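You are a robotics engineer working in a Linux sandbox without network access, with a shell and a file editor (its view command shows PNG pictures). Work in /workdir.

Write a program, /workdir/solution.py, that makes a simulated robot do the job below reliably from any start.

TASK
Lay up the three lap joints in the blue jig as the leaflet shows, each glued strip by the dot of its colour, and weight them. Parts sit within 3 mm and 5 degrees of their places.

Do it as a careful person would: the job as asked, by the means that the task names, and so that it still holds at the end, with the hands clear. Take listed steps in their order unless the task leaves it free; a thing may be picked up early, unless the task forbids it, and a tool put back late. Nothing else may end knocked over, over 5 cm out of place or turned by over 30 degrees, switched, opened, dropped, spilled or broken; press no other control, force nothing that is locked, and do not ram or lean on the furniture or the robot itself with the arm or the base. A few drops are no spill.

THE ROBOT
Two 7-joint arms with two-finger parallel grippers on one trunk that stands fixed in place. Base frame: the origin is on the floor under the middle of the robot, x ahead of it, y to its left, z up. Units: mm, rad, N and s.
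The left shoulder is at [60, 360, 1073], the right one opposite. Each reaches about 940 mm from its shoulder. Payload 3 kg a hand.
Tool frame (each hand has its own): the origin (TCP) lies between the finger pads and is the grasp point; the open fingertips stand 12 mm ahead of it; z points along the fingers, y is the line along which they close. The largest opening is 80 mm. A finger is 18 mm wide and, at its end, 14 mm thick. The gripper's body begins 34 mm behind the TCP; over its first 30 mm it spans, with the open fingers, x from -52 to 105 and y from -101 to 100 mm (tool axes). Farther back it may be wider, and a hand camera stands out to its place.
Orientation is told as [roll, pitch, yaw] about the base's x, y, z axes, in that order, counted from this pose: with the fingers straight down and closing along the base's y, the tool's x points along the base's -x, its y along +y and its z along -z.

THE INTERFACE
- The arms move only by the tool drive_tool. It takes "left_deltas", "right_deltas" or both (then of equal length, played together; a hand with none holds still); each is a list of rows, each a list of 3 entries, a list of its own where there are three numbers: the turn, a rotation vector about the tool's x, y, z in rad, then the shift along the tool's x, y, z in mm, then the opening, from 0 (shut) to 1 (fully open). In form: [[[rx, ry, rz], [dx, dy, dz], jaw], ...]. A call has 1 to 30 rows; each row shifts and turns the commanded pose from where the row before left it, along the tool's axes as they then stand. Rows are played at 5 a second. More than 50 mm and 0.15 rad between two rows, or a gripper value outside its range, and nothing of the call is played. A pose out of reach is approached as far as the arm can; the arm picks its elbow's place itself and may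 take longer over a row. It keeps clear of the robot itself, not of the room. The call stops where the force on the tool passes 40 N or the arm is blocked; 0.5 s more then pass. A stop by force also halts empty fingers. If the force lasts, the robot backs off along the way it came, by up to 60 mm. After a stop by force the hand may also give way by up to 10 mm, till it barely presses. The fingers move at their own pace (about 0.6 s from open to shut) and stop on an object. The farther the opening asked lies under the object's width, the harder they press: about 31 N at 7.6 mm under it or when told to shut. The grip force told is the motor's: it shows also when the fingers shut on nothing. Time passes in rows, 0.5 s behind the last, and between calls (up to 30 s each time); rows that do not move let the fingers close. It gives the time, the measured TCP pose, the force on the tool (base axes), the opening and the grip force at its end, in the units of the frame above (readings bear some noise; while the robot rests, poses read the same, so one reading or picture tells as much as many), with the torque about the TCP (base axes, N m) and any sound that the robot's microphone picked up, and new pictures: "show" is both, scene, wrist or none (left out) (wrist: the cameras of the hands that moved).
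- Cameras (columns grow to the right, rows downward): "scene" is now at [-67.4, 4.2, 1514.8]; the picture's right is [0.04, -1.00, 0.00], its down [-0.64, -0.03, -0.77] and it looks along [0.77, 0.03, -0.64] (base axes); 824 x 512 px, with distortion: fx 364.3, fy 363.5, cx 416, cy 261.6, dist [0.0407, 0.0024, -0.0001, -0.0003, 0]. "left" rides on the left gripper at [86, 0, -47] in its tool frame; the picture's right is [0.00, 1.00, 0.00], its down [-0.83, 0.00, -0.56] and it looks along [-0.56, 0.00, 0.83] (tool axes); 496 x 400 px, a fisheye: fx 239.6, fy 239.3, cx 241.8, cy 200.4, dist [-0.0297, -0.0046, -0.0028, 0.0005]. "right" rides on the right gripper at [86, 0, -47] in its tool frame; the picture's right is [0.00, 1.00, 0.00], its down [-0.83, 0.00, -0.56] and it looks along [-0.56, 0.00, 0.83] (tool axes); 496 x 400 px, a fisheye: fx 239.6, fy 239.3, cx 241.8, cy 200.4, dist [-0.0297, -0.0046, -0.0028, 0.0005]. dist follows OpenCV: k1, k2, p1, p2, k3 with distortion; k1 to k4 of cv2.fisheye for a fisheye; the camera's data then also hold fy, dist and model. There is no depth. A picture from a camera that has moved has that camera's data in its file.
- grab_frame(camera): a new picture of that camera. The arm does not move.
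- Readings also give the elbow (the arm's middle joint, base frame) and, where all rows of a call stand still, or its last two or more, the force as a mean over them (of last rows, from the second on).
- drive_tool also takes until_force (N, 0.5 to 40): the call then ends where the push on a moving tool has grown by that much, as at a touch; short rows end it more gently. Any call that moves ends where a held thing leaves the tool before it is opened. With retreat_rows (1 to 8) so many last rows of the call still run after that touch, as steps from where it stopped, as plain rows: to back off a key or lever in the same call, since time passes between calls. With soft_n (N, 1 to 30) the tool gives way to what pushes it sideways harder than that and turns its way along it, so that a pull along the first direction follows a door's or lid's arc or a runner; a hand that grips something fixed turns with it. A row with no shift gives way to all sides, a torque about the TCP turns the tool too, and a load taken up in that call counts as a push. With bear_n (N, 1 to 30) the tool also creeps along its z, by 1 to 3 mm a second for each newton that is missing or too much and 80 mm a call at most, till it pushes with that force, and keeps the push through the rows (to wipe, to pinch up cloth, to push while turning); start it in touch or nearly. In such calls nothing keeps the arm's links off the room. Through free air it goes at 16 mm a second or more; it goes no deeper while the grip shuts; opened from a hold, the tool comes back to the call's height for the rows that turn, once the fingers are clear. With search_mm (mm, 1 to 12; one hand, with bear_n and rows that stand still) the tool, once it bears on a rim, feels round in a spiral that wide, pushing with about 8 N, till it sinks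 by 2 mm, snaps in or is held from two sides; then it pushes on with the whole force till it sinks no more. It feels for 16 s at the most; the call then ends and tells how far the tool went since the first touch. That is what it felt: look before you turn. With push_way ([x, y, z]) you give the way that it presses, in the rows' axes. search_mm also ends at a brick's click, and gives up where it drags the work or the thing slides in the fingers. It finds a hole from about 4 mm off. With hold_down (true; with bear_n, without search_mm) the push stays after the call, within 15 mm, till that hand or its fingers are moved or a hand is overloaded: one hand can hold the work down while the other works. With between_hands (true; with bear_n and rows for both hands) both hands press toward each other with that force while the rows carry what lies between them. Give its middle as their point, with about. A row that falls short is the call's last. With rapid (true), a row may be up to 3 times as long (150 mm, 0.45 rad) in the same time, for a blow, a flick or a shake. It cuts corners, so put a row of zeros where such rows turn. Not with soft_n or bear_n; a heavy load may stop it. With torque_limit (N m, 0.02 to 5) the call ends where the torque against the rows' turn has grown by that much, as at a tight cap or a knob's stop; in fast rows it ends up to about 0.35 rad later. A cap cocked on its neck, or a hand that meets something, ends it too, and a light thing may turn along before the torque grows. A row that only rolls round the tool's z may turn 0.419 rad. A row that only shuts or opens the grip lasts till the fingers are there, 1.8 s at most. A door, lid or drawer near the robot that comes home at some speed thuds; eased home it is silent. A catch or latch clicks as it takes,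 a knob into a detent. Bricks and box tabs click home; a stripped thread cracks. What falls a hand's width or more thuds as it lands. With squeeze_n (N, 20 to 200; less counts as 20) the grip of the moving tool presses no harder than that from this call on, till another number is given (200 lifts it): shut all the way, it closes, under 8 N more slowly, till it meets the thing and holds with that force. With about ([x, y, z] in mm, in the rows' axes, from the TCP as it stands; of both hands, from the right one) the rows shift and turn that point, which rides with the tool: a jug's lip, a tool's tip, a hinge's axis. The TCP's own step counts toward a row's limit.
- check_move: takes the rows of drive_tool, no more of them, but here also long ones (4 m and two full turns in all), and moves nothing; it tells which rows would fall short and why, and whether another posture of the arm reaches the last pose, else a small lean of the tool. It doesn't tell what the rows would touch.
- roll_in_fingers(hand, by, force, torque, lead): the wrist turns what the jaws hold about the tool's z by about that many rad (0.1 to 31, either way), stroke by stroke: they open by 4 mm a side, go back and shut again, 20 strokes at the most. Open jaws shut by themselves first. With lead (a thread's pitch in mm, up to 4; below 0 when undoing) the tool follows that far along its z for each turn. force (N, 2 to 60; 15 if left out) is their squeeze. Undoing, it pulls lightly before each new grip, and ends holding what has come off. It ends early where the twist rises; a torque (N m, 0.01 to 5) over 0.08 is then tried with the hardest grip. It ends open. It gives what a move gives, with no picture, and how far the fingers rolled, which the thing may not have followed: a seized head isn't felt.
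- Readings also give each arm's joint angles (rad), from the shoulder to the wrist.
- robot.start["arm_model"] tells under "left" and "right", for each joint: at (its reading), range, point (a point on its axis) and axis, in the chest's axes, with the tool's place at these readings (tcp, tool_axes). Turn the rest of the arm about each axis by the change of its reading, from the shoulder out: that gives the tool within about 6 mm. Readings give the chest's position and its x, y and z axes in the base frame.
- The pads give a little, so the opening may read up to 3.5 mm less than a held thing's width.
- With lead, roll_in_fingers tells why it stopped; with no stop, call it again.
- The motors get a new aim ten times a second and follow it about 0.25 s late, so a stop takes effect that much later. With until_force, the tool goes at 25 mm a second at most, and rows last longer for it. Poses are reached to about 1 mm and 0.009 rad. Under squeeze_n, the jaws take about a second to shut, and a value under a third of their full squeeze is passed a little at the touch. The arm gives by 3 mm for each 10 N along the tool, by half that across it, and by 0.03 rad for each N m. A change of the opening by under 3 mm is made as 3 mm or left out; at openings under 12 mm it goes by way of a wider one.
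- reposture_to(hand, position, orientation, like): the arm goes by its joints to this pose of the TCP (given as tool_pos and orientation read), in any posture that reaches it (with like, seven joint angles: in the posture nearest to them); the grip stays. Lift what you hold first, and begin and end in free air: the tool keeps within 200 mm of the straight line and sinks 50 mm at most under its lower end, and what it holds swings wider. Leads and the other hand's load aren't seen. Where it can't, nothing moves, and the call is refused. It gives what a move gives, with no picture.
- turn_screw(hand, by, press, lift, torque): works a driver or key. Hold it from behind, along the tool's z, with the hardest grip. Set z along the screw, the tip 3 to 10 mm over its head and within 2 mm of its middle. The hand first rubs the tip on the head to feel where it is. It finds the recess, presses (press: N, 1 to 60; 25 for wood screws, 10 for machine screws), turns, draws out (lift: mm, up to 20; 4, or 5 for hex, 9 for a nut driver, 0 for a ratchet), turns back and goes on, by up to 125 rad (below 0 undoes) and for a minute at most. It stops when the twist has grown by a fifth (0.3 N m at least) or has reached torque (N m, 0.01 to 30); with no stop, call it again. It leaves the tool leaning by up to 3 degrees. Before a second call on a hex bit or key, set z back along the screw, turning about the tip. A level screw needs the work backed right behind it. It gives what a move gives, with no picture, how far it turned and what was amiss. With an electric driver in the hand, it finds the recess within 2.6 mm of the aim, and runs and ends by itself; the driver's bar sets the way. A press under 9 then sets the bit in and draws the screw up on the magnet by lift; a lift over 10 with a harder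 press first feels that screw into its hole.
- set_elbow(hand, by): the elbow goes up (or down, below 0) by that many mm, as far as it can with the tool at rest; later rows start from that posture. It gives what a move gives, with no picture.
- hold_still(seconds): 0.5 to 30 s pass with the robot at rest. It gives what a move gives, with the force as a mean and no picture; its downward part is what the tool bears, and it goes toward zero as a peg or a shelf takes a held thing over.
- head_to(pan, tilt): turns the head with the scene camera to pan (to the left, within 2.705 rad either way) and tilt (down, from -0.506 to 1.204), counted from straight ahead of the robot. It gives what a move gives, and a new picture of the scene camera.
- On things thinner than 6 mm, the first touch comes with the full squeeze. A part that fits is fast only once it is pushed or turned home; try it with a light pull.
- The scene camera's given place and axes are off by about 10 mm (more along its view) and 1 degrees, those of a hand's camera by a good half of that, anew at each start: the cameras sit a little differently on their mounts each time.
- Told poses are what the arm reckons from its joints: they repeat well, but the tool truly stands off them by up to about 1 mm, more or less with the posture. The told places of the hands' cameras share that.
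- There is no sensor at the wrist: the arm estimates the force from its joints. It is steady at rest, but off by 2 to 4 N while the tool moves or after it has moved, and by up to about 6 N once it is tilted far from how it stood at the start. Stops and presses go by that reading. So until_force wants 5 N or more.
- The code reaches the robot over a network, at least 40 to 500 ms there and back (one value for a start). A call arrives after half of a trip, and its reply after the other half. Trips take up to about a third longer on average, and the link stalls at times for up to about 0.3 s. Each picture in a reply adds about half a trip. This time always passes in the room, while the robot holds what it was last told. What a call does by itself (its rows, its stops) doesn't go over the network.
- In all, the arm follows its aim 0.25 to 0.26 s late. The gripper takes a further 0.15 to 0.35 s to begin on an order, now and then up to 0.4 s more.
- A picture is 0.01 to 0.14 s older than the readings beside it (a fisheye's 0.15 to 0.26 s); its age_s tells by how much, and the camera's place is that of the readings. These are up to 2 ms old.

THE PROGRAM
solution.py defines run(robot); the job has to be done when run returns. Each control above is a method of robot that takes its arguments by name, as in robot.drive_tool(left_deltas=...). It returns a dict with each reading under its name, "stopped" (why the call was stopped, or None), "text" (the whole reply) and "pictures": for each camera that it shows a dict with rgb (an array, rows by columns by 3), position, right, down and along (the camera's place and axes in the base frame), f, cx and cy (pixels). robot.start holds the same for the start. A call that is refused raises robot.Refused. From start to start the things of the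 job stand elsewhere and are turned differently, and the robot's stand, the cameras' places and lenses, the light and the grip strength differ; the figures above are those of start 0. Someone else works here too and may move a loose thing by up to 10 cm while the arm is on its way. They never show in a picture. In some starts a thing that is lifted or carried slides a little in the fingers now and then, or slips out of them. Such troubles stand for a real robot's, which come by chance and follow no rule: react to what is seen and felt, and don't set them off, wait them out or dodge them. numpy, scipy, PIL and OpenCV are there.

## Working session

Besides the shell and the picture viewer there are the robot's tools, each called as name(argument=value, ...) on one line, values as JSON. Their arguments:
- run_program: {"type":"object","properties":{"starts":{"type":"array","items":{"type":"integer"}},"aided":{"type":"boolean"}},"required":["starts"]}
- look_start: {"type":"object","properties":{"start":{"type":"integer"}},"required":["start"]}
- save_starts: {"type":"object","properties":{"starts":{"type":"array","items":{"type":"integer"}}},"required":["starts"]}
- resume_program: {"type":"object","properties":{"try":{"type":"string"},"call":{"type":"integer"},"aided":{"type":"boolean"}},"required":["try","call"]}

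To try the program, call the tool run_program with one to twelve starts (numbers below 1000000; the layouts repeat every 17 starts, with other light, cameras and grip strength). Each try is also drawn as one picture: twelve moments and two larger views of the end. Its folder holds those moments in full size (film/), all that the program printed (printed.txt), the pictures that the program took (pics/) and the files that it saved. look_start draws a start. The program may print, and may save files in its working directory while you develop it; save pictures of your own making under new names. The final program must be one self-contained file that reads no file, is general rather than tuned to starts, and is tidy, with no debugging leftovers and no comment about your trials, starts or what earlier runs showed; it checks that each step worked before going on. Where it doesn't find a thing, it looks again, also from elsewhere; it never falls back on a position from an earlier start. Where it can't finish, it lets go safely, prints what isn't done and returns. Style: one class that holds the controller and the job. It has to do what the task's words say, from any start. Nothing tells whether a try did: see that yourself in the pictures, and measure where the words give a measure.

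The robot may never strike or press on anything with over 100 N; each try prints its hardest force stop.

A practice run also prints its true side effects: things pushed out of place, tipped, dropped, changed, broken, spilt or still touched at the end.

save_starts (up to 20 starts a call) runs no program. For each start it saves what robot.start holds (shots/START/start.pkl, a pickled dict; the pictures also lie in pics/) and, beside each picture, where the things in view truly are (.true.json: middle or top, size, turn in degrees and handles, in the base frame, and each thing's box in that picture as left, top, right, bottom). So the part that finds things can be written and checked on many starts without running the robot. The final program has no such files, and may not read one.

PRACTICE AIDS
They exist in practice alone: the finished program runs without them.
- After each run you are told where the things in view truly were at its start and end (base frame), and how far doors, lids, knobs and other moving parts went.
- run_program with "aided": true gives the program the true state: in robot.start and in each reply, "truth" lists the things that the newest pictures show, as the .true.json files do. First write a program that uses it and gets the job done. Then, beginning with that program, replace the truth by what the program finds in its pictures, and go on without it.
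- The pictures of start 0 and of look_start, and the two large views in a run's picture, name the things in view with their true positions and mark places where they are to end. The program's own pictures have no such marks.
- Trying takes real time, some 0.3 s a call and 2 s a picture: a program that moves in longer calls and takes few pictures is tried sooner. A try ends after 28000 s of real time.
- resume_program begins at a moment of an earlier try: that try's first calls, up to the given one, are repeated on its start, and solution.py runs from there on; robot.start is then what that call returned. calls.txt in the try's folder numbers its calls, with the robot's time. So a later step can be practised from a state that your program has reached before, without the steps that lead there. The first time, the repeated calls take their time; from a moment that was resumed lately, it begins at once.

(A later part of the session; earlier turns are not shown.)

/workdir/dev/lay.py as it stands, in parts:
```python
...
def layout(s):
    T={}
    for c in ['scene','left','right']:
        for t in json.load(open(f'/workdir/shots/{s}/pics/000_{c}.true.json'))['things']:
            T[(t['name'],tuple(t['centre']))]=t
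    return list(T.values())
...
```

```bash
cd /workdir && ls -la . src dev runs && cat src/00_head.py src/20_body.py
```

```text
.:
total 36
drwxr-xr-x  8 agent agent 4096 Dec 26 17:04 .
drwxr-xr-x 22 root  root  4096 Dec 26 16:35 ..
drwxr-xr-x  2 agent agent 4096 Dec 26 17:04 dev
drwxr-xr-x  2 agent agent 4096 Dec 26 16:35 pics
drwxr-xr-x 17 agent agent 4096 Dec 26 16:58 runs
drwxr-xr-x 19 agent agent 4096 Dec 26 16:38 shots
-rw-r--r--  1 agent agent 3200 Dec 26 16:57 solution.py
drwxr-xr-x  2 agent agent 4096 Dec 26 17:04 src
drwxr-xr-x  3 agent agent 4096 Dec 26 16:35 start0

dev:
total 9164
drwxr-xr-x 2 agent agent    4096 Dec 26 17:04 .
drwxr-xr-x 8 agent agent    4096 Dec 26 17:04 ..
-rw-r--r-- 1 agent agent 3625097 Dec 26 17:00 a.png
-rw-r--r-- 1 agent agent 3176969 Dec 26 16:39 all.png
-rw-r--r-- 1 agent agent 2516407 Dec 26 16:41 b.png
-rw-r--r-- 1 agent agent    1551 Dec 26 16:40 base.py
-rw-r--r-- 1 agent agent    8073 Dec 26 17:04 cal.pkl
-rw-r--r-- 1 agent agent    2147 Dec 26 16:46 cam.py
-rw-r--r-- 1 agent agent    4370 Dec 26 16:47 fit1.py
-rw-r--r-- 1 agent agent     310 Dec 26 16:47 he7.pkl
-rw-r--r-- 1 agent agent    2243 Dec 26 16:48 lay.py
-rw-r--r-- 1 agent agent     915 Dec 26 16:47 m2.py
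-rw-r--r-- 1 agent agent     599 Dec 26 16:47 m3.py
-rw-r--r-- 1 agent agent     576 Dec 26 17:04 off.py
-rw-r--r-- 1 agent agent    1250 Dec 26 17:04 t1.py

runs:
total 68
drwxr-xr-x 17 agent agent 4096 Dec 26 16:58 .
drwxr-xr-x  8 agent agent 4096 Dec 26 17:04 ..
drwxr-xr-x  3 agent agent 4096 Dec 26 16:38 002_start1
drwxr-xr-x  4 agent agent 4096 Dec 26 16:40 003_start9
drwxr-xr-x  4 agent agent 4096 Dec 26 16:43 004_start7
drwxr-xr-x  4 agent agent 4096 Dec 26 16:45 005_start7
drwxr-xr-x  4 agent agent 4096 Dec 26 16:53 006_start7
drwxr-xr-x  4 agent agent 4096 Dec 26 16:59 007_start10
drwxr-xr-x  4 agent agent 4096 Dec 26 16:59 007_start12
drwxr-xr-x  4 agent agent 4096 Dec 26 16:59 007_start13
drwxr-xr-x  4 agent agent 4096 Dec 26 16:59 007_start15
drwxr-xr-x  4 agent agent 4096 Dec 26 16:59 007_start18
drwxr-xr-x  4 agent agent 4096 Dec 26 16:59 007_start2
drwxr-xr-x  4 agent agent 4096 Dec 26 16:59 007_start3
drwxr-xr-x  4 agent agent 4096 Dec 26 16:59 007_start4
drwxr-xr-x  4 agent agent 4096 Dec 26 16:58 007_start5
drwxr-xr-x  4 agent agent 4096 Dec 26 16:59 007_start6

src:
total 36
drwxr-xr-x 2 agent agent  4096 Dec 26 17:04 .
drwxr-xr-x 8 agent agent  4096 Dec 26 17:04 ..
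-rw-r--r-- 1 agent agent  3700 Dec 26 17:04 00_head.py
-rw-r--r-- 1 agent agent   776 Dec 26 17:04 20_body.py
-rw-r--r-- 1 agent agent 16538 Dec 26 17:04 30_vision.py
"""Lay up three lap joints in the blue bonding jig and weight them.

The leaflet's order: glued strips on the pins by their dots, spacer discs on the far pins, plain
strips over disc and glue, the guide bar on its posts, and a weight through each hole of the bar.

Poses are 4 x 4 matrices in the base frame (mm, rad). A part's origin is the middle of its top face;
a strip's x points to its hole. The jig's origin is the middle of its rails' tops, and its x runs
along the rails, away from the dots.
"""
import itertools
from types import SimpleNamespace as Record

import cv2
import numpy as np
from scipy.ndimage import gaussian_filter1d, maximum_filter
from scipy.spatial.transform import Rotation

# The jig.
RAILS = (50.0, 0.0, -50.0)
RAIL_HEIGHT, PLATE_DROP = 24.0, 10.0
PIN_X, PIN_HEIGHT, DOT_X = 81.75, 12.0, -108.0
POST_Y, POST_SHOULDER, POST_HEIGHT = 88.0, 26.0, 44.0

# The parts: half length, half width, height, and holes as (x, radius).
SHAPES = {
    "strip": Record(a=50.0, b=12.5, height=2.0, round=False, holes=[(38.0, 3.6)]),
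    "disc": Record(a=12.0, b=12.0, height=2.5, round=True, holes=[(0.0, 3.7)]),
    "bar": Record(a=100.0, b=13.0, height=10.0, round=False,
                  holes=[(-88.0, 5.3), (-50.0, 6.3), (0.0, 6.3), (50.0, 6.3), (88.0, 5.3)]),
    "weight": Record(a=14.5, b=14.5, height=66.0, round=True, holes=[]),
}
GLUE_X = -37.5
HEAD_HEIGHT, STEM_RADIUS = 30.0, 5.0
BOARD_HEIGHT, STAND_HEIGHT, RACK_HEIGHT = 8.0, 16.0, 46.0
USUAL_BENCH = 830.0

# The robot.
SIDE = {"left": 1.0, "right": -1.0}
UPPER_ARM, FOREARM, ELBOW_BEND, WRIST_OFFSET, WRIST_TO_TCP = 326.6, 392.8, 0.21, 88.0, 207.0
TWIST_MIDDLE, TWIST_RANGE = 0.785, 2.862
FULL_OPENING = 80.0
DOWN = np.diag([-1.0, 1.0, -1.0, 1.0])


def pose(x=0.0, y=0.0, z=0.0, roll=0.0, pitch=0.0, yaw=0.0):
    cr, sr, cp, sp, cy, sy = (f(a) for a in (roll, pitch, yaw) for f in (np.cos, np.sin))
    return np.array([[cy * cp, cy * sp * sr - sy * cr, cy * sp * cr + sy * sr, x],
                     [sy * cp, sy * sp * sr + cy * cr, sy * sp * cr - cy * sr, y],
                     [-sp, cp * sr, cp * cr, z],
                     [0.0, 0.0, 0.0, 1.0]])


def numbers(frame):
    """The six arguments of pose() that give this frame."""
    return np.array([*frame[:3, 3], np.arctan2(frame[2, 1], frame[2, 2]),
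                     -np.arcsin(np.clip(frame[2, 0], -1, 1)), np.arctan2(frame[1, 0], frame[0, 0])])


def apply(frame, points):
    return np.asarray(points) @ frame[:3, :3].T + frame[:3, 3]


def inverse(frame):
    return np.linalg.inv(frame)


def raised(frame, by):
    return pose(z=by) @ frame


def unit(vectors):
    return vectors / np.maximum(np.linalg.norm(vectors, axis=-1, keepdims=True), 1e-9)


def wrap(angle):
    return (angle + np.pi) % (2 * np.pi) - np.pi


def line(start, end, count):
    """Points along a straight edge, each with the edge's direction."""
    start, end = np.array(start, float), np.array(end, float)
    points = start + np.outer((np.arange(count) + 0.5) / count, end - start)
    return np.hstack([points, np.tile(unit(end - start), (count, 1))])


def arc(x, y, z, radius, count, middle=0.0, half=np.pi):
    """Points along a level arc, each with the arc's direction."""
    angles = middle + half * ((2 * np.arange(count) + 1) / count - 1)
    c, s = np.cos(angles), np.sin(angles)
    return np.stack([x + radius * c, y + radius * s, z + 0 * c, -s, c, 0 * c], 1)


def oblong(y, z, a, b, along, across):
    """The two long and the two short edges of a level rectangle."""
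    return ([line((2 - a, y + s * b, z), (a - 2, y + s * b, z), along) for s in (1, -1)]
            + [line((s * a, y + 2 - b, z), (s * a, y + b - 2, z), across) for s in (1, -1)])


    @staticmethod
    def tool_pose(reply, hand):
        return pose(*reply[hand + "_tool_pos"], *reply[hand + "_orientation"]) @ DOWN

    @staticmethod
    def hand_boxes(opening):
        """The hand as boxes in the tool frame: pads, fingers, body, back box and camera."""
        w = opening / 2
        boxes = [((-9, w, -6), (9, w + 14, 12)), ((-9, -w - 14, -6), (9, -w, 12)),
                 ((-12, w + 5, -34), (12, w + 24, -6)), ((-12, -w - 24, -34), (12, -w - 5, -6)),
                 ((-20, -102, -95), (20, 102, -34)), ((-24, -102, -95), (24, 102, -48)),
                 ((-52, -17, -82), (-24, 17, -42)), ((72, -15, -85), (98, 15, -45)), ((24, -15, -95), (110, 15, -58))]
        return [(np.array(low, float), np.array(high, float)) for low, high in boxes]
```

```bash
cd /workdir && cat src/30_vision.py && cat dev/off.py dev/t1.py dev/lay.py
```

```text
    # ------------------------------------------------------------------ pictures

    def make_view(self, reply, camera):
        """A picture with its colours balanced, its camera's pose and what of the hand hides."""
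        picture = reply["pictures"][camera]
        told = np.eye(4)
        told[:3, :3] = Rotation.from_matrix(
            np.stack([picture[key] for key in ("right", "down", "along")], 1)).as_matrix()
        told[:3, 3] = picture["position"]
        rgb = np.asarray(picture["rgb"], np.float32)
        if camera not in self.gain:
            # The grey gripper fills a hand picture's last rows; the room as a whole is grey too.
            grey = np.median((rgb[-12:, 200:290] if camera in SIDE else rgb).reshape(-1, 3), 0)
            self.gain[camera] = (grey.mean() / np.maximum(grey, 1)).astype(np.float32)
        view = Record(camera=camera, told=told, eye=told @ self.mount[camera], lens=picture,
                      image=rgb * self.gain[camera], screens=[])
        if camera in SIDE:
            view.tool = self.tool_pose(reply, camera)
            view.screens = [(view.tool, *box) for box in self.hand_boxes(reply[camera + "_width"] + 2)[:5]]
        return view

    @staticmethod
    def project(view, points, eye=None):
        """The pixels at which points of the base frame show."""
        eye = view.eye if eye is None else eye
        x, y, z = np.moveaxis((points - eye[:3, 3]) @ eye[:3, :3], -1, 0)
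        lens = view.lens
        k = lens["dist"]
        r = np.maximum(np.hypot(x, y), 1e-9)
        if lens["model"] == "fisheye":
            t = np.minimum(np.arctan2(r, z), 1.4)
            q = t * t
            scale = t * (1 + q * (k[0] + q * (k[1] + q * (k[2] + q * k[3])))) / r
        else:
            z = np.maximum(z, 0.4 * r)
            q = (r / z) ** 2
            scale = (1 + q * (k[0] + q * k[1])) / z
        return np.stack([lens["cx"] + lens["f"] * x * scale, lens["cy"] + lens["fy"] * y * scale], -1)

    def visible(self, view, points, screens=()):
        """Which points lie in the picture, with no box (frame, low corner, high corner) before them."""
        u, v = np.moveaxis(self.project(view, points), -1, 0)
        rows, columns = view.image.shape[:2]
        seen = (u > 5) & (u < columns - 6) & (v > 5) & (v < rows - 6)
        if view.camera in SIDE:
            seen &= np.hypot(u - view.lens["cx"], v - view.lens["cy"]) < 0.96 * view.lens["f"]
        for frame, low, high in (*view.screens, *screens):
            into = inverse(frame)
            eye = apply(into, view.eye[:3, 3])
            ray = apply(into, points) - eye
            ray[np.abs(ray) < 1e-9] = 1e-9
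            one, other = (low - eye) / ray, (high - eye) / ray
            enters, leaves = np.minimum(one, other).max(-1), np.maximum(one, other).min(-1)
            seen &= ~((enters < leaves) & (enters < 1) & (leaves > 0))
        return seen

    @staticmethod
    def pixels(image, at):
        at = np.asarray(at, np.float32)
        return cv2.remap(image, at[..., 0], at[..., 1], cv2.INTER_LINEAR, borderMode=cv2.BORDER_REPLICATE)

    def colours(self, view, frame, spots):
        """The colours at those spots of a frame that the picture shows."""
        points = apply(frame, spots)
        found = self.pixels(view.image, self.project(view, points)[None])[0]
        return found[self.visible(view, points)]

    def from_above(self, view, middle, height, size, step):
        """The picture redrawn as a map of a level plane: image, mask and each cell's place."""
        offsets = np.arange(-size / 2, size / 2, step)
        x, y = np.meshgrid(middle[0] + offsets, middle[1] + offsets)
        places = np.stack([x, y, np.full_like(x, height)], -1)
        return self.pixels(view.image, self.project(view, places)), self.visible(view, places), places

    @staticmethod
    def slopes(image, blur):
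        """Products of the image's slopes, summed over the colours: xx, xy and yy."""
        smooth = cv2.GaussianBlur(image, (0, 0), blur)
        dx, dy = (cv2.Sobel(smooth, cv2.CV_32F, *order, scale=1 / 8) for order in ((1, 0), (0, 1)))
        return np.stack([(dx * dx).sum(-1), (dx * dy).sum(-1), (dy * dy).sum(-1)], -1)

    @staticmethod
    def edge_worth(slopes, tx, ty):
        """From 0 to 1: how clearly the slopes show an edge that runs along (tx, ty)."""
        xx, xy, yy = np.moveaxis(slopes, -1, 0)
        across = np.sqrt(np.maximum(xx * ty * ty - 2 * xy * tx * ty + yy * tx * tx, 0))
        along = np.sqrt(np.maximum(xx + yy - across * across, 0))
        clear = np.maximum(across - 1.5 * along, 0)
        return clear / (clear + 6)

    # ------------------------------------------------------------------ fitting outlines

    @staticmethod
    def outline(kind, eye=(0.0, 0.0, 1e6)):
        """A thing's edges as seen from eye, in its own frame: a list of runs of points."""
        if kind == "jig":
            runs = [run for y in RAILS for run in oblong(y, 0, 96, 8, 24, 4)]
            runs += [arc(DOT_X, y, -PLATE_DROP, 8, 14) for y in RAILS]
            return runs + oblong(0, -PLATE_DROP, 119.6, 99.5, 16, 16)
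        if kind in ("weight", "whole weight"):
            radius, facing = SHAPES["weight"].a, np.arctan2(eye[1], eye[0])
            runs = [arc(0, 0, -0.5, radius - 0.3, 28)]
            trunks = [(radius, -2, 2 - HEAD_HEIGHT, 0.5 - HEAD_HEIGHT, radius - 0.3)]
            if kind == "whole weight":
                trunks.append((STEM_RADIUS, -HEAD_HEIGHT - 15, -62, -65.5, STEM_RADIUS - 1.2))
            for r, top, bottom, rim, rim_radius in trunks:
                if np.hypot(eye[0], eye[1]) > 2 * radius:
                    half = np.arccos(r / np.hypot(eye[0], eye[1]))
                    for angle in (facing - half, facing + half):
                        x, y = r * np.cos(angle), r * np.sin(angle)
                        runs.append(line((x, y, top), (x, y, bottom), 10))
                    runs.append(arc(0, 0, rim, rim_radius, int(r), facing, 0.8 * half))
            return runs
        shape = SHAPES[kind]
        rim = [arc(0, 0, 0, shape.a, 36)] if shape.round else oblong(0, 0, shape.a, shape.b, 24, 8)
        return rim + [arc(x, 0, 0, radius, 14) for x, radius in shape.holes]

    def samples(self, view, kind, frame, screens):
        """The outline's points in view: own places, pixels, directions in the picture, run numbers."""
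        runs = self.outline(kind, apply(inverse(frame), view.eye[:3, 3]))
        table = np.vstack(runs)
        run = np.repeat(np.arange(len(runs)), [len(points) for points in runs])
        keep = self.visible(view, apply(frame, table[:, :3]), screens)
        own = table[keep, :3]
        at = self.project(view, apply(frame, own))
        along = unit(self.project(view, apply(frame, own + 0.2 * table[keep, 3:])) - at)
        return own, at, along, run[keep]

    def edges(self, view, kind, frame, reach, screens=()):
        """For each point of the outline, the clearest edge within reach pixels across it."""
        own, at, along, run = self.samples(view, kind, frame, screens)
        across = along @ np.array([[0.0, 1.0], [-1.0, 0.0]])
        offset, good = np.zeros(len(own)), np.zeros(len(own), bool)
        if len(own):
            steps = np.arange(-reach - 3, reach + 3.1, 0.5)
            lines = at[:, None] + steps[:, None] * across[:, None]
            profile = np.mean([self.pixels(view.image, lines + k * along[:, None]) for k in (-1, 0, 1)], 0)
            slope = 2 * np.linalg.norm(gaussian_filter1d(profile, 1.6, axis=1, order=1, mode="nearest"), axis=2)
            peaks = np.where(slope == maximum_filter(slope, (1, 3)), slope, 0)
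            best = (peaks / (1 + (steps / reach) ** 2))[:, 6:-6].argmax(1) + 6
            before, top, after = (slope[np.arange(len(own)), best + k] for k in (-1, 0, 1))
            offset = steps[best] + 0.25 * np.clip((before - after) / (before - 2 * top + after - 1e-6), -1, 1)
            good = (top > 5) & (top >= before) & (top >= after)
        return Record(own=own, at=at + offset[:, None] * across, across=across, offset=offset, good=good, run=run)

    def misses(self, view, found, frame, eye=None):
        away = self.project(view, apply(frame, found.own), eye) - found.at
        return (away * found.across).sum(1)[found.good]

    @staticmethod
    def solve(errors, values, spread, scale):
        """Robust least squares, with each value drawn to zero as its spread says."""
        for _ in range(4):
            now = errors(values)
            rates = np.stack([errors(values + step) - now for step in np.eye(len(values)) * 1e-4], 1) * 1e4
            trusted = rates.T / (1 + (now / scale) ** 2)
            values = values - np.linalg.solve(trusted @ rates + np.diag(spread ** -2.0),
                                              trusted @ now + values / spread ** 2)
        return values

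    def fit(self, kind, frame, views, spread, screens=(), reaches=(6, 4, 2.5, 2)):
        """Pull an outline onto the pictures' edges. Gives its pose and how well it is borne out."""
        values = np.zeros(6)
        for reach in reaches:
            found = [self.edges(view, kind, frame @ pose(*values), reach, screens) for view in views]
            values = self.solve(
                lambda v: np.concatenate([self.misses(view, f, frame @ pose(*v)) for view, f in zip(views, found)]),
                values, np.maximum(spread, 1e-5), reach / 4)
        frame = frame @ pose(*values)
        found = [self.edges(view, kind, frame, 2, screens) for view in views]
        hit = np.concatenate([f.good & (np.abs(f.offset) < 1.3) for f in found])
        run = np.concatenate([f.run for f in found])
        shares = {int(r): hit[run == r].mean() for r in np.unique(run) if (run == r).sum() >= 4}
        return Record(pose=frame, shares=shares, support=np.mean(list(shares.values())) if len(hit) >= 20 else 0.0)

    def best_of(self, kind, frames, view, screens=()):
        """Of poses near the first one, that whose outline lies best on the picture's edges."""
        own, _, along, run = self.samples(view, kind, frames[0], screens)
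        if not len(own):
            return frames[0]
        slopes, frames = self.slopes(view.image, 1.2), np.array(frames)
        share = np.bincount(run)[run] ** -0.5
        scores = []
        for some in np.array_split(frames, 1 + len(frames) // 2000):
            points = own @ some[:, :3, :3].transpose(0, 2, 1) + some[:, None, :3, 3]
            scores.append(self.edge_worth(self.pixels(slopes, self.project(view, points)), *along.T) @ share)
        return frames[np.concatenate(scores).argmax()]

    @staticmethod
    def around(frame, **ranges):
        """The frame itself, then a grid of poses about it; each range is (how far, step)."""
        axes = [np.arange(-far, far + step / 2, step) for far, step in ranges.values()]
        return [frame] + [frame @ pose(**dict(zip(ranges, values))) for values in itertools.product(*axes)]

    def sweep(self, kind, view, middle, height, size, count):
        """The level poses at that height at which the picture looks most like the outline."""
        step = 1.5
        image, seen, places = self.from_above(view, middle, height, size, step)
        slopes = self.slopes(image, 0.9)
        worth = [np.where(seen, self.edge_worth(slopes, np.cos(a), np.sin(a)), 0.2).astype(np.float32)
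                 for a in np.arange(24) * np.pi / 24]
        runs = [run[::2] for run in self.outline(kind)]
        table = np.vstack(runs)
        share = np.concatenate([np.full(len(run), len(run) ** -0.5, np.float32) for run in runs])
        rim, n = int(np.abs(table[:, :2]).max() / step) + 4, len(image)
        worth = [np.pad(w, rim) for w in worth]
        yaws = np.radians({"strip": np.arange(0, 360, 3), "bar": np.arange(0, 180, 2)}.get(kind, [0]))
        best, best_yaw = np.zeros((n, n), np.float32), np.zeros((n, n))
        for yaw in yaws:
            shifts = np.rint(apply(pose(yaw=yaw), table[:, :3])[:, :2] / step).astype(int) + rim
            ways = np.rint((np.arctan2(table[:, 4], table[:, 3]) + yaw) * 24 / np.pi).astype(int) % 24
            score = sum(s * worth[way][j:j + n, i:i + n] for (i, j), way, s in zip(shifts, ways, share))
            best_yaw[score > best] = yaw
            best = np.maximum(best, score)
        tops = np.argwhere((best == maximum_filter(best, 15)) & (best > 0.36 * share.sum()) & seen)
        tops = sorted(map(tuple, tops), key=lambda cell: -best[cell])[:count]
        return [pose(*places[cell], yaw=best_yaw[cell]) for cell in tops]

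    # ------------------------------------------------------------------ the jig

    def spot_jig(self, view):
        """Where a picture shows a blue plate with three pale rails, up to a half turn; or None."""
        step, height = 3.0, self.bench + RAIL_HEIGHT - 4
        image, seen, places = self.from_above(view, (700, 0), height, 1400, step)
        blue = np.clip((image[..., 2] - image[..., 0]) / (image.sum(-1) + 30), 0, 0.15) * seen
        x, y = np.meshgrid(*[np.arange(-56, 57) * step] * 2)
        best, found = 0.55, None
        for yaw in np.radians(np.arange(0, 180, 3)):
            u, v = np.abs(x * np.cos(yaw) + y * np.sin(yaw)), np.abs(y * np.cos(yaw) - x * np.sin(yaw))
            model = (u < 120) & (v < 100) & ~((u < 96) & ((v < 8) | (np.abs(v - RAILS[0]) < 8)))
            model = cv2.GaussianBlur(model.astype(np.float32), (0, 0), 1)
            match = cv2.matchTemplate(blue.astype(np.float32) + 1e-4 * image[..., 1] / 255, model, cv2.TM_CCOEFF_NORMED)
            _, score, _, (i, j) = cv2.minMaxLoc(match)
            if score > best:
                best, found = score, pose(*places[j + 56, i + 56, :2], self.bench + RAIL_HEIGHT, yaw=yaw)
        return found

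    def match_jig(self, view, guess, screens=()):
        """The jig's pose in a hand picture, from a guess that may be a half turn and 2 cm off."""
        start = self.best_of("jig", self.around(guess, x=(21, 1.5), y=(21, 1.5), yaw=(0.06, 0.02)), view, screens)
        fits = [self.fit("jig", start @ pose(yaw=turn), [view], np.array([9, 9, 9, 0.02, 0.02, 0.1]), screens)
                for turn in (0, np.pi)]
        return max(fits, key=lambda fit: fit.support)

    def calibrate(self, hand, views, jigs):
        """Find the hand camera's true mount and the jig's pose from several pictures of the jig."""
        level = pose(*np.mean([jig[:3, 3] for jig in jigs], 0), yaw=numbers(jigs[0])[5])
        found = [self.edges(view, "jig", jig, 2) for view, jig in zip(views, jigs)]
        values, spread = np.zeros(10), np.array([6, 6, 6, 0.012, 0.012, 0.012, 20, 20, 20, 0.05])

        def errors(v):
            jig, mount = level @ pose(*v[6:9], yaw=v[9]), pose(*v[:6])
            return np.concatenate([self.misses(view, f, jig, view.told @ mount) for view, f in zip(views, found)])

        for scale in (8, 2, 1):
            values = self.solve(errors, values, spread, scale)
        self.mount[hand] = pose(*values[:6])
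        for view in views:
            view.eye = view.told @ self.mount[hand]
        return level @ pose(*values[6:9], yaw=values[9]), np.median(np.abs(errors(values)))

    @staticmethod
    def tint(colours):
        """The name of the colour of a patch, judged where glare has washed it out least."""
        if len(colours) < 3:
            return None
        depth = np.ptp(colours, axis=1) / (colours.max(1) + 10)
        red, green, blue = np.median(colours[depth >= np.percentile(depth, 60)], 0)
        top = max(red, green, blue) + 10
        if min(green - red, 2 * (green - blue)) > 0.14 * top:
            return "green"
        if red - blue < 0.2 * top:
            return "silver"
        share = (green - blue) / (red - blue)
        return "red" if share < 0.2 else "orange"

    def face_tint(self, views, frame, spots):
        return self.tint(np.vstack([self.colours(view, frame, spots) for view in views]))

    def glue_step(self, views, frame):
        """How sharply the colour changes where a glued strip's glue begins."""
        steps = [0.0]
        for view in views:
            glue, near, far = (self.colours(view, frame, [(GLUE_X + d, y, 0) for y in range(-8, 9, 2)])
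                               for d in (-3.5, 3, 9.5))
            if len(glue) == len(near) == len(far) > 4:
                glue, near, far = (np.median(patch, 0) for patch in (glue, near, far))
                steps.append(np.linalg.norm(glue - near) - np.linalg.norm(near - far))
        return max(steps)

import sys,pickle,time,glob; sys.path.insert(0,'/workdir/dev')
src=open('/workdir/src/00_head.py').read()+"class J:\n"+open('/workdir/src/20_body.py').read()+open('/workdir/src/30_vision.py').read()
exec(src)
from lay import layout
np.set_printoptions(precision=2,suppress=True,linewidth=170)
def job():
    j=J(); j.gain={}; j.mount={k:np.eye(4) for k in ('left','right','scene')}; j.bench=830.; return j
def reply(l):
    h=l['hand']; r={'pictures':{h:l['pic']}}
    if h!='scene': r.update({h+'_tool_pos':l['pos'],h+'_orientation':l['ori'],h+'_width':l['w']})
    return r
from off import *
mode=sys.argv[1]
out={}
for s in [2,3,4,5,6,10,12,13,15,18]:
    L=pickle.load(open(f'runs/007_start{s}/log.pkl','rb')); j=job()
    st=pickle.load(open(f'shots/{s%17}/start.pkl','rb'))
    t=[t for t in layout(s%17) if t['name']=='bonding jig'][0]; T=np.array(t['centre'][:2]+[854])
    t0=time.time(); g=j.spot_jig(j.make_view(reply(L[0]),'scene')); print(s,'scene',numbers(g)[:3]-T,np.degrees(numbers(g)[5]),round(time.time()-t0,1))
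    for h in ('left','right'):
        ls=[l for l in L if l['hand']==h and l['tag']=='jig']
        j.make_view(reply([l for l in L if l['hand']==h][0]),h)
        V=[j.make_view(reply(l),h) for l in ls]
        if mode=='tool':
            M=np.mean([inverse(v.tool)@v.told for v in V],0)
            for v in V: v.told=v.eye=v.tool@M
        t0=time.time(); F=[j.match_jig(v,g) for v in V]
        jig,res=j.calibrate(h,V,[f.pose for f in F])
        print('  ',h,np.array([f.support for f in F]),'err',numbers(jig)[:3]-T,round(np.degrees(numbers(jig)[5]),2),'res %.2f'%res,numbers(j.mount[h])*[1,1,1,1e3,1e3,1e3],[j.face_tint(V,jig,arc(DOT_X,y,-10,4,8)[:,:3]) for y in RAILS],round(time.time()-t0,1))
    out[s]=(j.mount,j.gain,jig)
if mode!='tool': pickle.dump(out,open('dev/cal.pkl','wb'))
import json,numpy as np
from scipy.spatial.transform import Rotation as Rot
def layout(s):
    T={}
    for c in ['scene','left','right']:
        for t in json.load(open(f'/workdir/shots/{s}/pics/000_{c}.true.json'))['things']:
            T[(t['name'],tuple(t['centre']))]=t
    return list(T.values())
SH={'L':np.array([60,360,1073.]),'R':np.array([60,-360,1073.])}
def margin(h,p,zt):
    c=p-207*zt-SH[h]; a=c@zt; r=np.linalg.norm(c-a*zt)
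    return 719.4-np.hypot(a,r-88)
def ax(deg):
    a=np.radians(deg); return np.array([np.cos(a),np.sin(a),0]),np.array([-np.sin(a),np.cos(a),0])
Z=np.array([0,0,1.])
if __name__=='__main__':
  for s in range(17):
    T=layout(s); N={t['name']:t for t in T}
    j=N['bonding jig']; J=np.array(j['centre'][:2]+[0]); u,v=ax(j['yaw'])
    print('== layout',s,j['centre'][:2],j['yaw'])
    for kind,sg in (('glued',-1),('plain',1)):
        line=''
        for k,m in ((1,'laminate'),(0,'copper'),(-1,'aluminium')):
            t=N[f'{kind} {m} strip']; su,sv=ax(t['yaw']); S=np.array(t['centre'][:2]+[0])
            for h in 'LR':
                best=None
                for th in (0,5,-5,10,-10,15,-15,20,-20,25,-25,30,-30,35,-35):  # + = hand leans to the hole end
                    r=np.radians(th); lo=max(38,39*np.tan(-r)+21/np.cos(r)+7)
                    for g in np.arange(lo,80,3):
                        zt=-np.cos(r)*Z-np.sin(r)*sg*u; m1=margin(h,J+sg*g*u+50*k*v+862*Z,zt)
                        zt=-np.cos(r)*Z-np.sin(r)*sg*su; m2=margin(h,S+sg*(g-43.75)*su+854*Z,zt)
                        mm=min(m1,m2)
                        if best is None or (best[0]<8 and mm>best[0]): best=(mm,th,g,m1,m2)
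                line+=f' {h}:{best[0]:4.0f}({best[1]:3d},{best[2]:.0f})'
            line+=' |'
        print('  ',kind,line)
    line=''
    for nm,uu,zz in (('disc',81.75,862),('weight',0,915),):
        line+=nm+' '
        for k in (1,0,-1):
            line+=' '.join(f"{h}{margin(h,J+uu*u+50*k*v+zz*Z,-Z):4.0f}" for h in 'LR')+' | '
    print('  ',line)
    print('   picks', ' '.join(f"{t['name'][:1]}{margin('R',np.array(t['centre'][:2]+[t['foot_top_z'][1]+5]),-Z):4.0f}" for t in sorted(T,key=lambda t:t['name']) if t['name'] in('spacer disc','plunger weight','guide bar')))
```

```bash
cd /workdir && cat dev/base.py solution.py
```

```text
import numpy as np, cv2, pickle
from scipy.spatial.transform import Rotation as Rot
R0=np.diag([-1.,1.,-1.])
def ori(r=0,p=0,y=0): return Rot.from_euler('xyz',[r,p,y]).as_matrix()@R0
CAM=np.array([86.,0,-47])
class B:
    def __init__(s,robot):
        s.r=robot; s.last=robot.start; s.jaw={h:min(1,robot.start[h+'_width']/80) for h in ('left','right')}
    def pose(s,h): return np.array(s.last[h+'_tool_pos'],float), ori(*s.last[h+'_orientation'])
    def rows(s,h,p1,R1,jaw=None,step=45,turn=.14):
        p0,Ra=s.pose(h); p1=np.array(p1,float)
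        if R1 is None: R1=Ra
        if jaw is not None: s.jaw[h]=jaw
        w=Rot.from_matrix(Ra.T@R1).as_rotvec()
        n=int(max(1,np.ceil(np.linalg.norm(p1-p0)/step),np.ceil(np.linalg.norm(w)/turn)))
        out=[];R=Ra
        for i in range(n):
            out.append([list(map(float,w/n)),list(map(float,R.T@(p1-p0)/n)),float(s.jaw[h])])
            R=R@Rot.from_rotvec(w/n).as_matrix()
        return out
    def go(s,h,p,R=None,jaw=None,step=45,**k):
        rows=s.rows(h,p,R,jaw,step)
        while rows:
            s.last=s.r.drive_tool(**{h+'_deltas':rows[:30]},**k); rows=rows[30:]
            if s.last['stopped']: print('STOP',s.last['stopped']); break
        q,Rq=s.pose(h)
        print(h,'at',q,s.last[h+'_orientation'],'err',np.round(q-np.array(p),1),'F',s.last[h+'_ft_force'],'w',s.last[h+'_width'],'t',s.last['time_s'])
    def pic(s,h):
        return s.r.grab_frame(camera=h)['pictures'][h]
    def camto(s,h,c,R):
        s.go(h,np.array(c,float)-R@CAM,R); return s.pic(h)
import numpy as np, cv2, pickle
from scipy.spatial.transform import Rotation as Rot
R0=np.diag([-1.,1.,-1.])
def ori(r=0,p=0,y=0): return Rot.from_euler('xyz',[r,p,y]).as_matrix()@R0
CAM=np.array([86.,0,-47])
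class B:
    def __init__(s,robot):
        s.r=robot; s.last=robot.start; s.jaw={h:min(1,robot.start[h+'_width']/80) for h in ('left','right')}
    def pose(s,h): return np.array(s.last[h+'_tool_pos'],float), ori(*s.last[h+'_orientation'])
    def rows(s,h,p1,R1,jaw=None,step=45,turn=.14):
        p0,Ra=s.pose(h); p1=np.array(p1,float)
        if R1 is None: R1=Ra
        if jaw is not None: s.jaw[h]=jaw
        w=Rot.from_matrix(Ra.T@R1).as_rotvec()
        n=int(max(1,np.ceil(np.linalg.norm(p1-p0)/step),np.ceil(np.linalg.norm(w)/turn)))
        out=[];R=Ra
        for i in range(n):
            out.append([list(map(float,w/n)),list(map(float,R.T@(p1-p0)/n)),float(s.jaw[h])])
            R=R@Rot.from_rotvec(w/n).as_matrix()
        return out
    def go(s,h,p,R=None,jaw=None,step=45,**k):
        rows=s.rows(h,p,R,jaw,step)
        while rows:
            s.last=s.r.drive_tool(**{h+'_deltas':rows[:30]},**k); rows=rows[30:]
            if s.last['stopped']: print('STOP',s.last['stopped']); break
        q,Rq=s.pose(h)
        print(h,'at',q,s.last[h+'_orientation'],'err',np.round(q-np.array(p),1),'F',s.last[h+'_ft_force'],'w',s.last[h+'_width'],'t',s.last['time_s'])
    def pic(s,h):
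        return s.r.grab_frame(camera=h)['pictures'][h]
    def camto(s,h,c,R):
        s.go(h,np.array(c,float)-R@CAM,R); return s.pic(h)
def run(robot):
    b=B(robot); log=[]
    import io,contextlib
    def shot(h,tag):
        r=b.last=robot.drive_tool(**{h+'_deltas':[[[0,0,0],[0,0,0],1]]*2},show='wrist')
        log.append(dict(tag=tag,hand=h,pos=r[h+'_tool_pos'],ori=r[h+'_orientation'],q=r[h+'_joint angles'],w=r[h+'_width'],pic=r['pictures'][h],truth=r.get('truth')))
    def R(y,pt=0,r=0): return Rot.from_euler('z',y).as_matrix()@ori(r,pt,0)
    def go(h,p,Q):
        with contextlib.redirect_stdout(io.StringIO()): b.go(h,p,Q)
    go('right',[430,-480,1130],ori()); go('left',[430,480,1130],ori())
    r=robot.head_to(pan=0,tilt=.7); log.append(dict(tag='scene',hand='scene',pic=r['pictures']['scene'],truth=r['truth']))
    J=np.array([t for t in r['truth'] if t['name']=='bonding jig'][0]['centre']); J[2]=0
    for h,s in (('left',1),('right',-1)):
        S=np.array([60,360*s,0.]); az=np.arctan2(*(J-S)[1::-1])
        def clamp(p,lim):
            d=(p-S)*[1,1,0]; n=np.linalg.norm(d); return p-d/n*max(0,n-lim)
        p=clamp(J+[-20,s*290,1000],760); go(h,p,R(0,.1)); shot(h,'survey')
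        for dy,pt,back,z in ((0,0,20,1000),(-1.6,.3,0,965),(0,-.4,90,960),(1.3,0,20,975)):
            y=az+s*dy; p=clamp(J-back*np.array([np.cos(y),np.sin(y),0])+[0,0,z],740)
            go(h,p,R(y,pt)); shot(h,'jig')
        go(h,[430,480*s,1130],ori())
    c=robot.check_move(left_deltas=[[[0,0,0],[-300,-300,200],1],[[0,0,0],[-100,-300,0],1]])
    print({k:v for k,v in c.items() if k!='truth'})
    c=robot.check_move(left_deltas=[[[0,0,0],[-200,-200,200],1],[[0,0,1],[0,0,0],1]])
    print({k:v for k,v in c.items() if k!='truth'})
    pickle.dump(log,open('log.pkl','wb'))
```

View /workdir/start0/pics/000_scene.png

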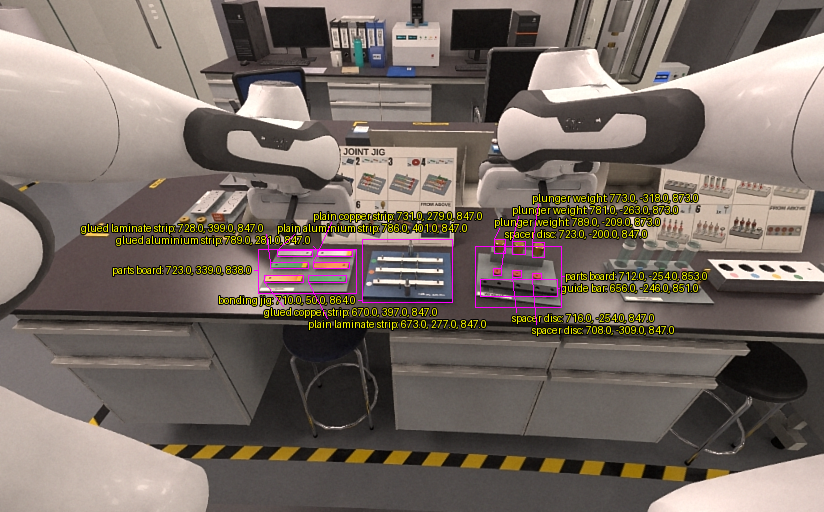

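```bash
cd /workdir && python dev/t1.py told 2>&1 | head -50; python -c "
import sys; sys.path.insert(0,'dev')
from lay import *
for t in layout(0): print(t)
"
```

```text
2 scene [-47.  -2.   0.] 6.000000000000001 0.2
   left [0.7  0.43 0.63 0.69] err [-22.73  -2.06   2.15] -171.13 res 0.29 [ -3.38   4.02 -12.3   -1.57   8.07 -21.81] ['silver', 'silver', 'silver'] 0.8
   right [0.54 0.5  0.56 0.44] err [-25.55   3.13 -20.03] -173.08 res 0.69 [ 6.31 -7.9  13.68  8.25 -8.62 10.24] ['silver', 'silver', 'silver'] 0.7
3 scene [-26.  23.   0.] 90.0 0.1
   left [0.73 0.61 0.57 0.63] err [-49.8    0.04   0.05] -89.81 res 0.50 [ -0.65  -3.39   2.14  11.23  -4.57 -11.9 ] ['orange', 'silver', 'silver'] 0.8
   right [0.49 0.64 0.57 0.57] err [-39.36  11.6   35.07] 89.49 res 72.36 [ -5.87  24.52 -27.63  -1.46   7.63   2.62] ['silver', 'silver', 'silver'] 0.8
4 scene [20. -3.  0.] 93.0 0.1
   left [0.99 0.97 0.72 0.97] err [ 0.48 -0.66  1.81] -90.13 res 0.29 [ 3.66 -5.12 -1.71 -6.37  3.46  4.92] ['green', 'orange', 'silver'] 0.8
   right [0.91 0.89 0.71 0.97] err [-0.15  1.38 -0.29] -89.93 res 0.41 [ 2.54 -3.52  8.2  -8.47  2.61 -0.88] ['green', 'orange', 'silver'] 0.8
5 scene [ -7. -24.   0.] 90.0 0.1
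   left [0.97 0.98 0.81 0.9 ] err [-0.5   0.47  0.23] -90.3 res 0.21 [ 0.45 -1.4   2.13 -3.02  1.23 -0.16] ['green', 'orange', 'silver'] 0.8
   right [0.66 0.96 0.62 0.74] err [  0.03 -14.81  -0.22] -90.14 res 0.21 [-3.21  3.17 -3.54  0.65 -9.96  9.8 ] ['silver', 'silver', 'silver'] 0.8
6 scene [ 1. 19.  0.] 90.0 0.2
   left [0.98 0.94 0.96 0.92] err [-0.35 -0.35 -0.67] -89.96 res 0.19 [ 4.57  2.81 -5.55  1.3  -0.12 -3.09] ['green', 'orange', 'silver'] 0.8
   right [0.91 0.89 0.89 0.99] err [-0.18 -0.31 -0.57] -89.94 res 0.23 [-6.   -3.66 -3.04  1.78 -6.06  1.14] ['green', 'orange', 'silver'] 0.8
10 scene [-25.  12.   0.] 93.0 0.1
   left [0.64 0.64 0.64 0.88] err [-20.26  10.5  -60.85] -89.78 res 0.71 [ 14.26 -39.96  45.1   -1.3   -0.82 -12.78] ['orange', 'silver', 'silver'] 0.8
   right [0.66 0.97 0.65 0.71] err [-29.46  10.32  43.75] -88.55 res 0.67 [ 17.85  28.93 -33.08  -6.99   3.04 -17.96] ['orange', 'silver', 'silver'] 0.8
12 scene [65. -7.  0.] 90.0 0.1
   left [0.63 0.65 0.62 0.64] err [49.87 -0.48  0.76] -89.83 res 0.25 [-1.08 -0.49  1.92  8.17  5.01  3.24] ['silver', 'green', 'orange'] 0.7
   right [0.65 0.59 0.68 0.62] err [50.1   0.28  0.08] -89.85 res 0.35 [ 0.3   3.01  2.31  0.81 -5.38  3.49] ['silver', 'green', 'orange'] 0.7
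13 scene [-16.  11.   0.] 90.0 0.1
   left [0.98 0.98 0.96 0.92] err [ 0.26 -0.21 -0.27] -90.09 res 0.20 [ 7.01  0.3   2.01  1.76 -7.91  4.83] ['green', 'orange', 'silver'] 0.8
   right [0.94 0.91 0.92 0.98] err [-0.19  0.56 -0.21] -90.0 res 0.18 [ 1.19 -3.21 -1.29 -2.14  7.24 15.94] ['green', 'orange', 'silver'] 0.8
15 scene [22. -6.  0.] 90.0 0.1
   left [0.64 0.97 0.69 0.63] err [ 22.15  17.23 -11.49] -91.6 res 1.13 [ 12.77 -26.68  -5.61  -5.74 -31.2   16.38] ['green', 'orange', 'orange'] 0.8
   right [0.95 0.69 0.91 0.98] err [ 0.2  -0.95 -0.91] -90.08 res 0.29 [-3.26  1.32  3.51  5.59 -6.03  3.53] ['green', 'orange', 'silver'] 0.8
18 scene [7. 8. 0.] 90.0 0.2
   left [0.99 0.99 0.97 0.95] err [ 0.37  0.54 -0.57] -89.89 res 0.16 [-0.01 -1.53 -7.28  2.67 11.01 -1.59] ['green', 'orange', 'silver'] 0.8
   right [0.96 0.93 0.92 0.98] err [-0.54  1.19 -0.11] -89.79 res 0.13 [-0.76  0.12  2.68 -6.99 -1.59 -2.32] ['green', 'orange', 'silver'] 0.8
{'name': 'bonding jig', 'centre': [710.0, 50.0, 864.0], 'size': [240.0, 200.0, 68.0], 'yaw': -90.0, 'tilt': 0, 'foot_top_z': [830.0, 898.0], 'box': [296, 165, 419, 269]}
{'name': 'glued aluminium strip', 'centre': [789.0, 281.0, 847.0], 'size': [100.0, 25.0, 3.0], 'yaw': -88.0, 'tilt': 0, 'foot_top_z': [846.0, 849.0], 'box': [408, 231, 436, 243]}
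{'name': 'spacer disc', 'centre': [723.0, -200.0, 847.0], 'size': [24.0, 24.0, 3.0], 'yaw': -98.0, 'tilt': 0, 'foot_top_z': [846.0, 849.0], 'box': [231, 218, 243, 229]}
{'name': 'plain aluminium strip', 'centre': [786.0, 401.0, 847.0], 'size': [100.0, 25.0, 2.0], 'yaw': -88.0, 'tilt': 0, 'foot_top_z': [846.0, 848.0], 'box': [437, 228, 459, 238]}
{'name': 'plunger weight', 'centre': [789.0, -209.0, 873.0], 'size': [29.0, 29.0, 66.0], 'yaw': -98.0, 'tilt': 0, 'foot_top_z': [840.0, 906.0], 'box': [224, 254, 240, 274]}
{'name': 'glued copper strip', 'centre': [670.0, 397.0, 847.0], 'size': [100.0, 25.0, 3.0], 'yaw': -88.0, 'tilt': 0, 'foot_top_z': [846.0, 849.0], 'box': [453, 195, 474, 204]}
{'name': 'spacer disc', 'centre': [716.0, -254.0, 847.0], 'size': [24.0, 24.0, 3.0], 'yaw': -98.0, 'tilt': 0, 'foot_top_z': [846.0, 849.0], 'box': [201, 214, 213, 225]}
{'name': 'plain copper strip', 'centre': [731.0, 279.0, 847.0], 'size': [100.0, 25.0, 2.0], 'yaw': -88.0, 'tilt': 0, 'foot_top_z': [846.0, 848.0], 'box': [417, 215, 445, 225]}
{'name': 'plunger weight', 'centre': [781.0, -263.0, 873.0], 'size': [29.0, 29.0, 66.0], 'yaw': -98.0, 'tilt': 0, 'foot_top_z': [840.0, 906.0], 'box': [194, 249, 212, 271]}
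{'name': 'glued laminate strip', 'centre': [728.0, 399.0, 847.0], 'size': [100.0, 25.0, 3.0], 'yaw': -88.0, 'tilt': 0, 'foot_top_z': [846.0, 849.0], 'box': [445, 213, 467, 223]}
{'name': 'spacer disc', 'centre': [708.0, -309.0, 847.0], 'size': [24.0, 24.0, 3.0], 'yaw': -98.0, 'tilt': 0, 'foot_top_z': [846.0, 849.0], 'box': [172, 211, 184, 222]}
{'name': 'plain laminate strip', 'centre': [673.0, 277.0, 847.0], 'size': [100.0, 25.0, 2.0], 'yaw': -88.0, 'tilt': 0, 'foot_top_z': [846.0, 848.0], 'box': [425, 195, 453, 206]}
{'name': 'plunger weight', 'centre': [773.0, -318.0, 873.0], 'size': [29.0, 29.0, 66.0], 'yaw': -98.0, 'tilt': 0, 'foot_top_z': [840.0, 906.0], 'box': [165, 246, 185, 268]}
{'name': 'guide bar', 'centre': [656.0, -246.0, 851.0], 'size': [200.0, 26.0, 10.0], 'yaw': -98.0, 'tilt': 0, 'foot_top_z': [846.0, 856.0], 'box': [151, 179, 269, 207]}
{'name': 'parts board', 'centre': [723.0, 339.0, 838.0], 'size': [240.0, 190.0, 16.0], 'yaw': -88.0, 'tilt': 0, 'foot_top_z': [830.0, 846.0], 'box': [400, 177, 477, 246]}
{'name': 'parts board', 'centre': [712.0, -254.0, 853.0], 'size': [220.0, 190.0, 46.0], 'yaw': -98.0, 'tilt': 0, 'foot_top_z': [830.0, 876.0], 'box': [149, 160, 277, 262]}
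```

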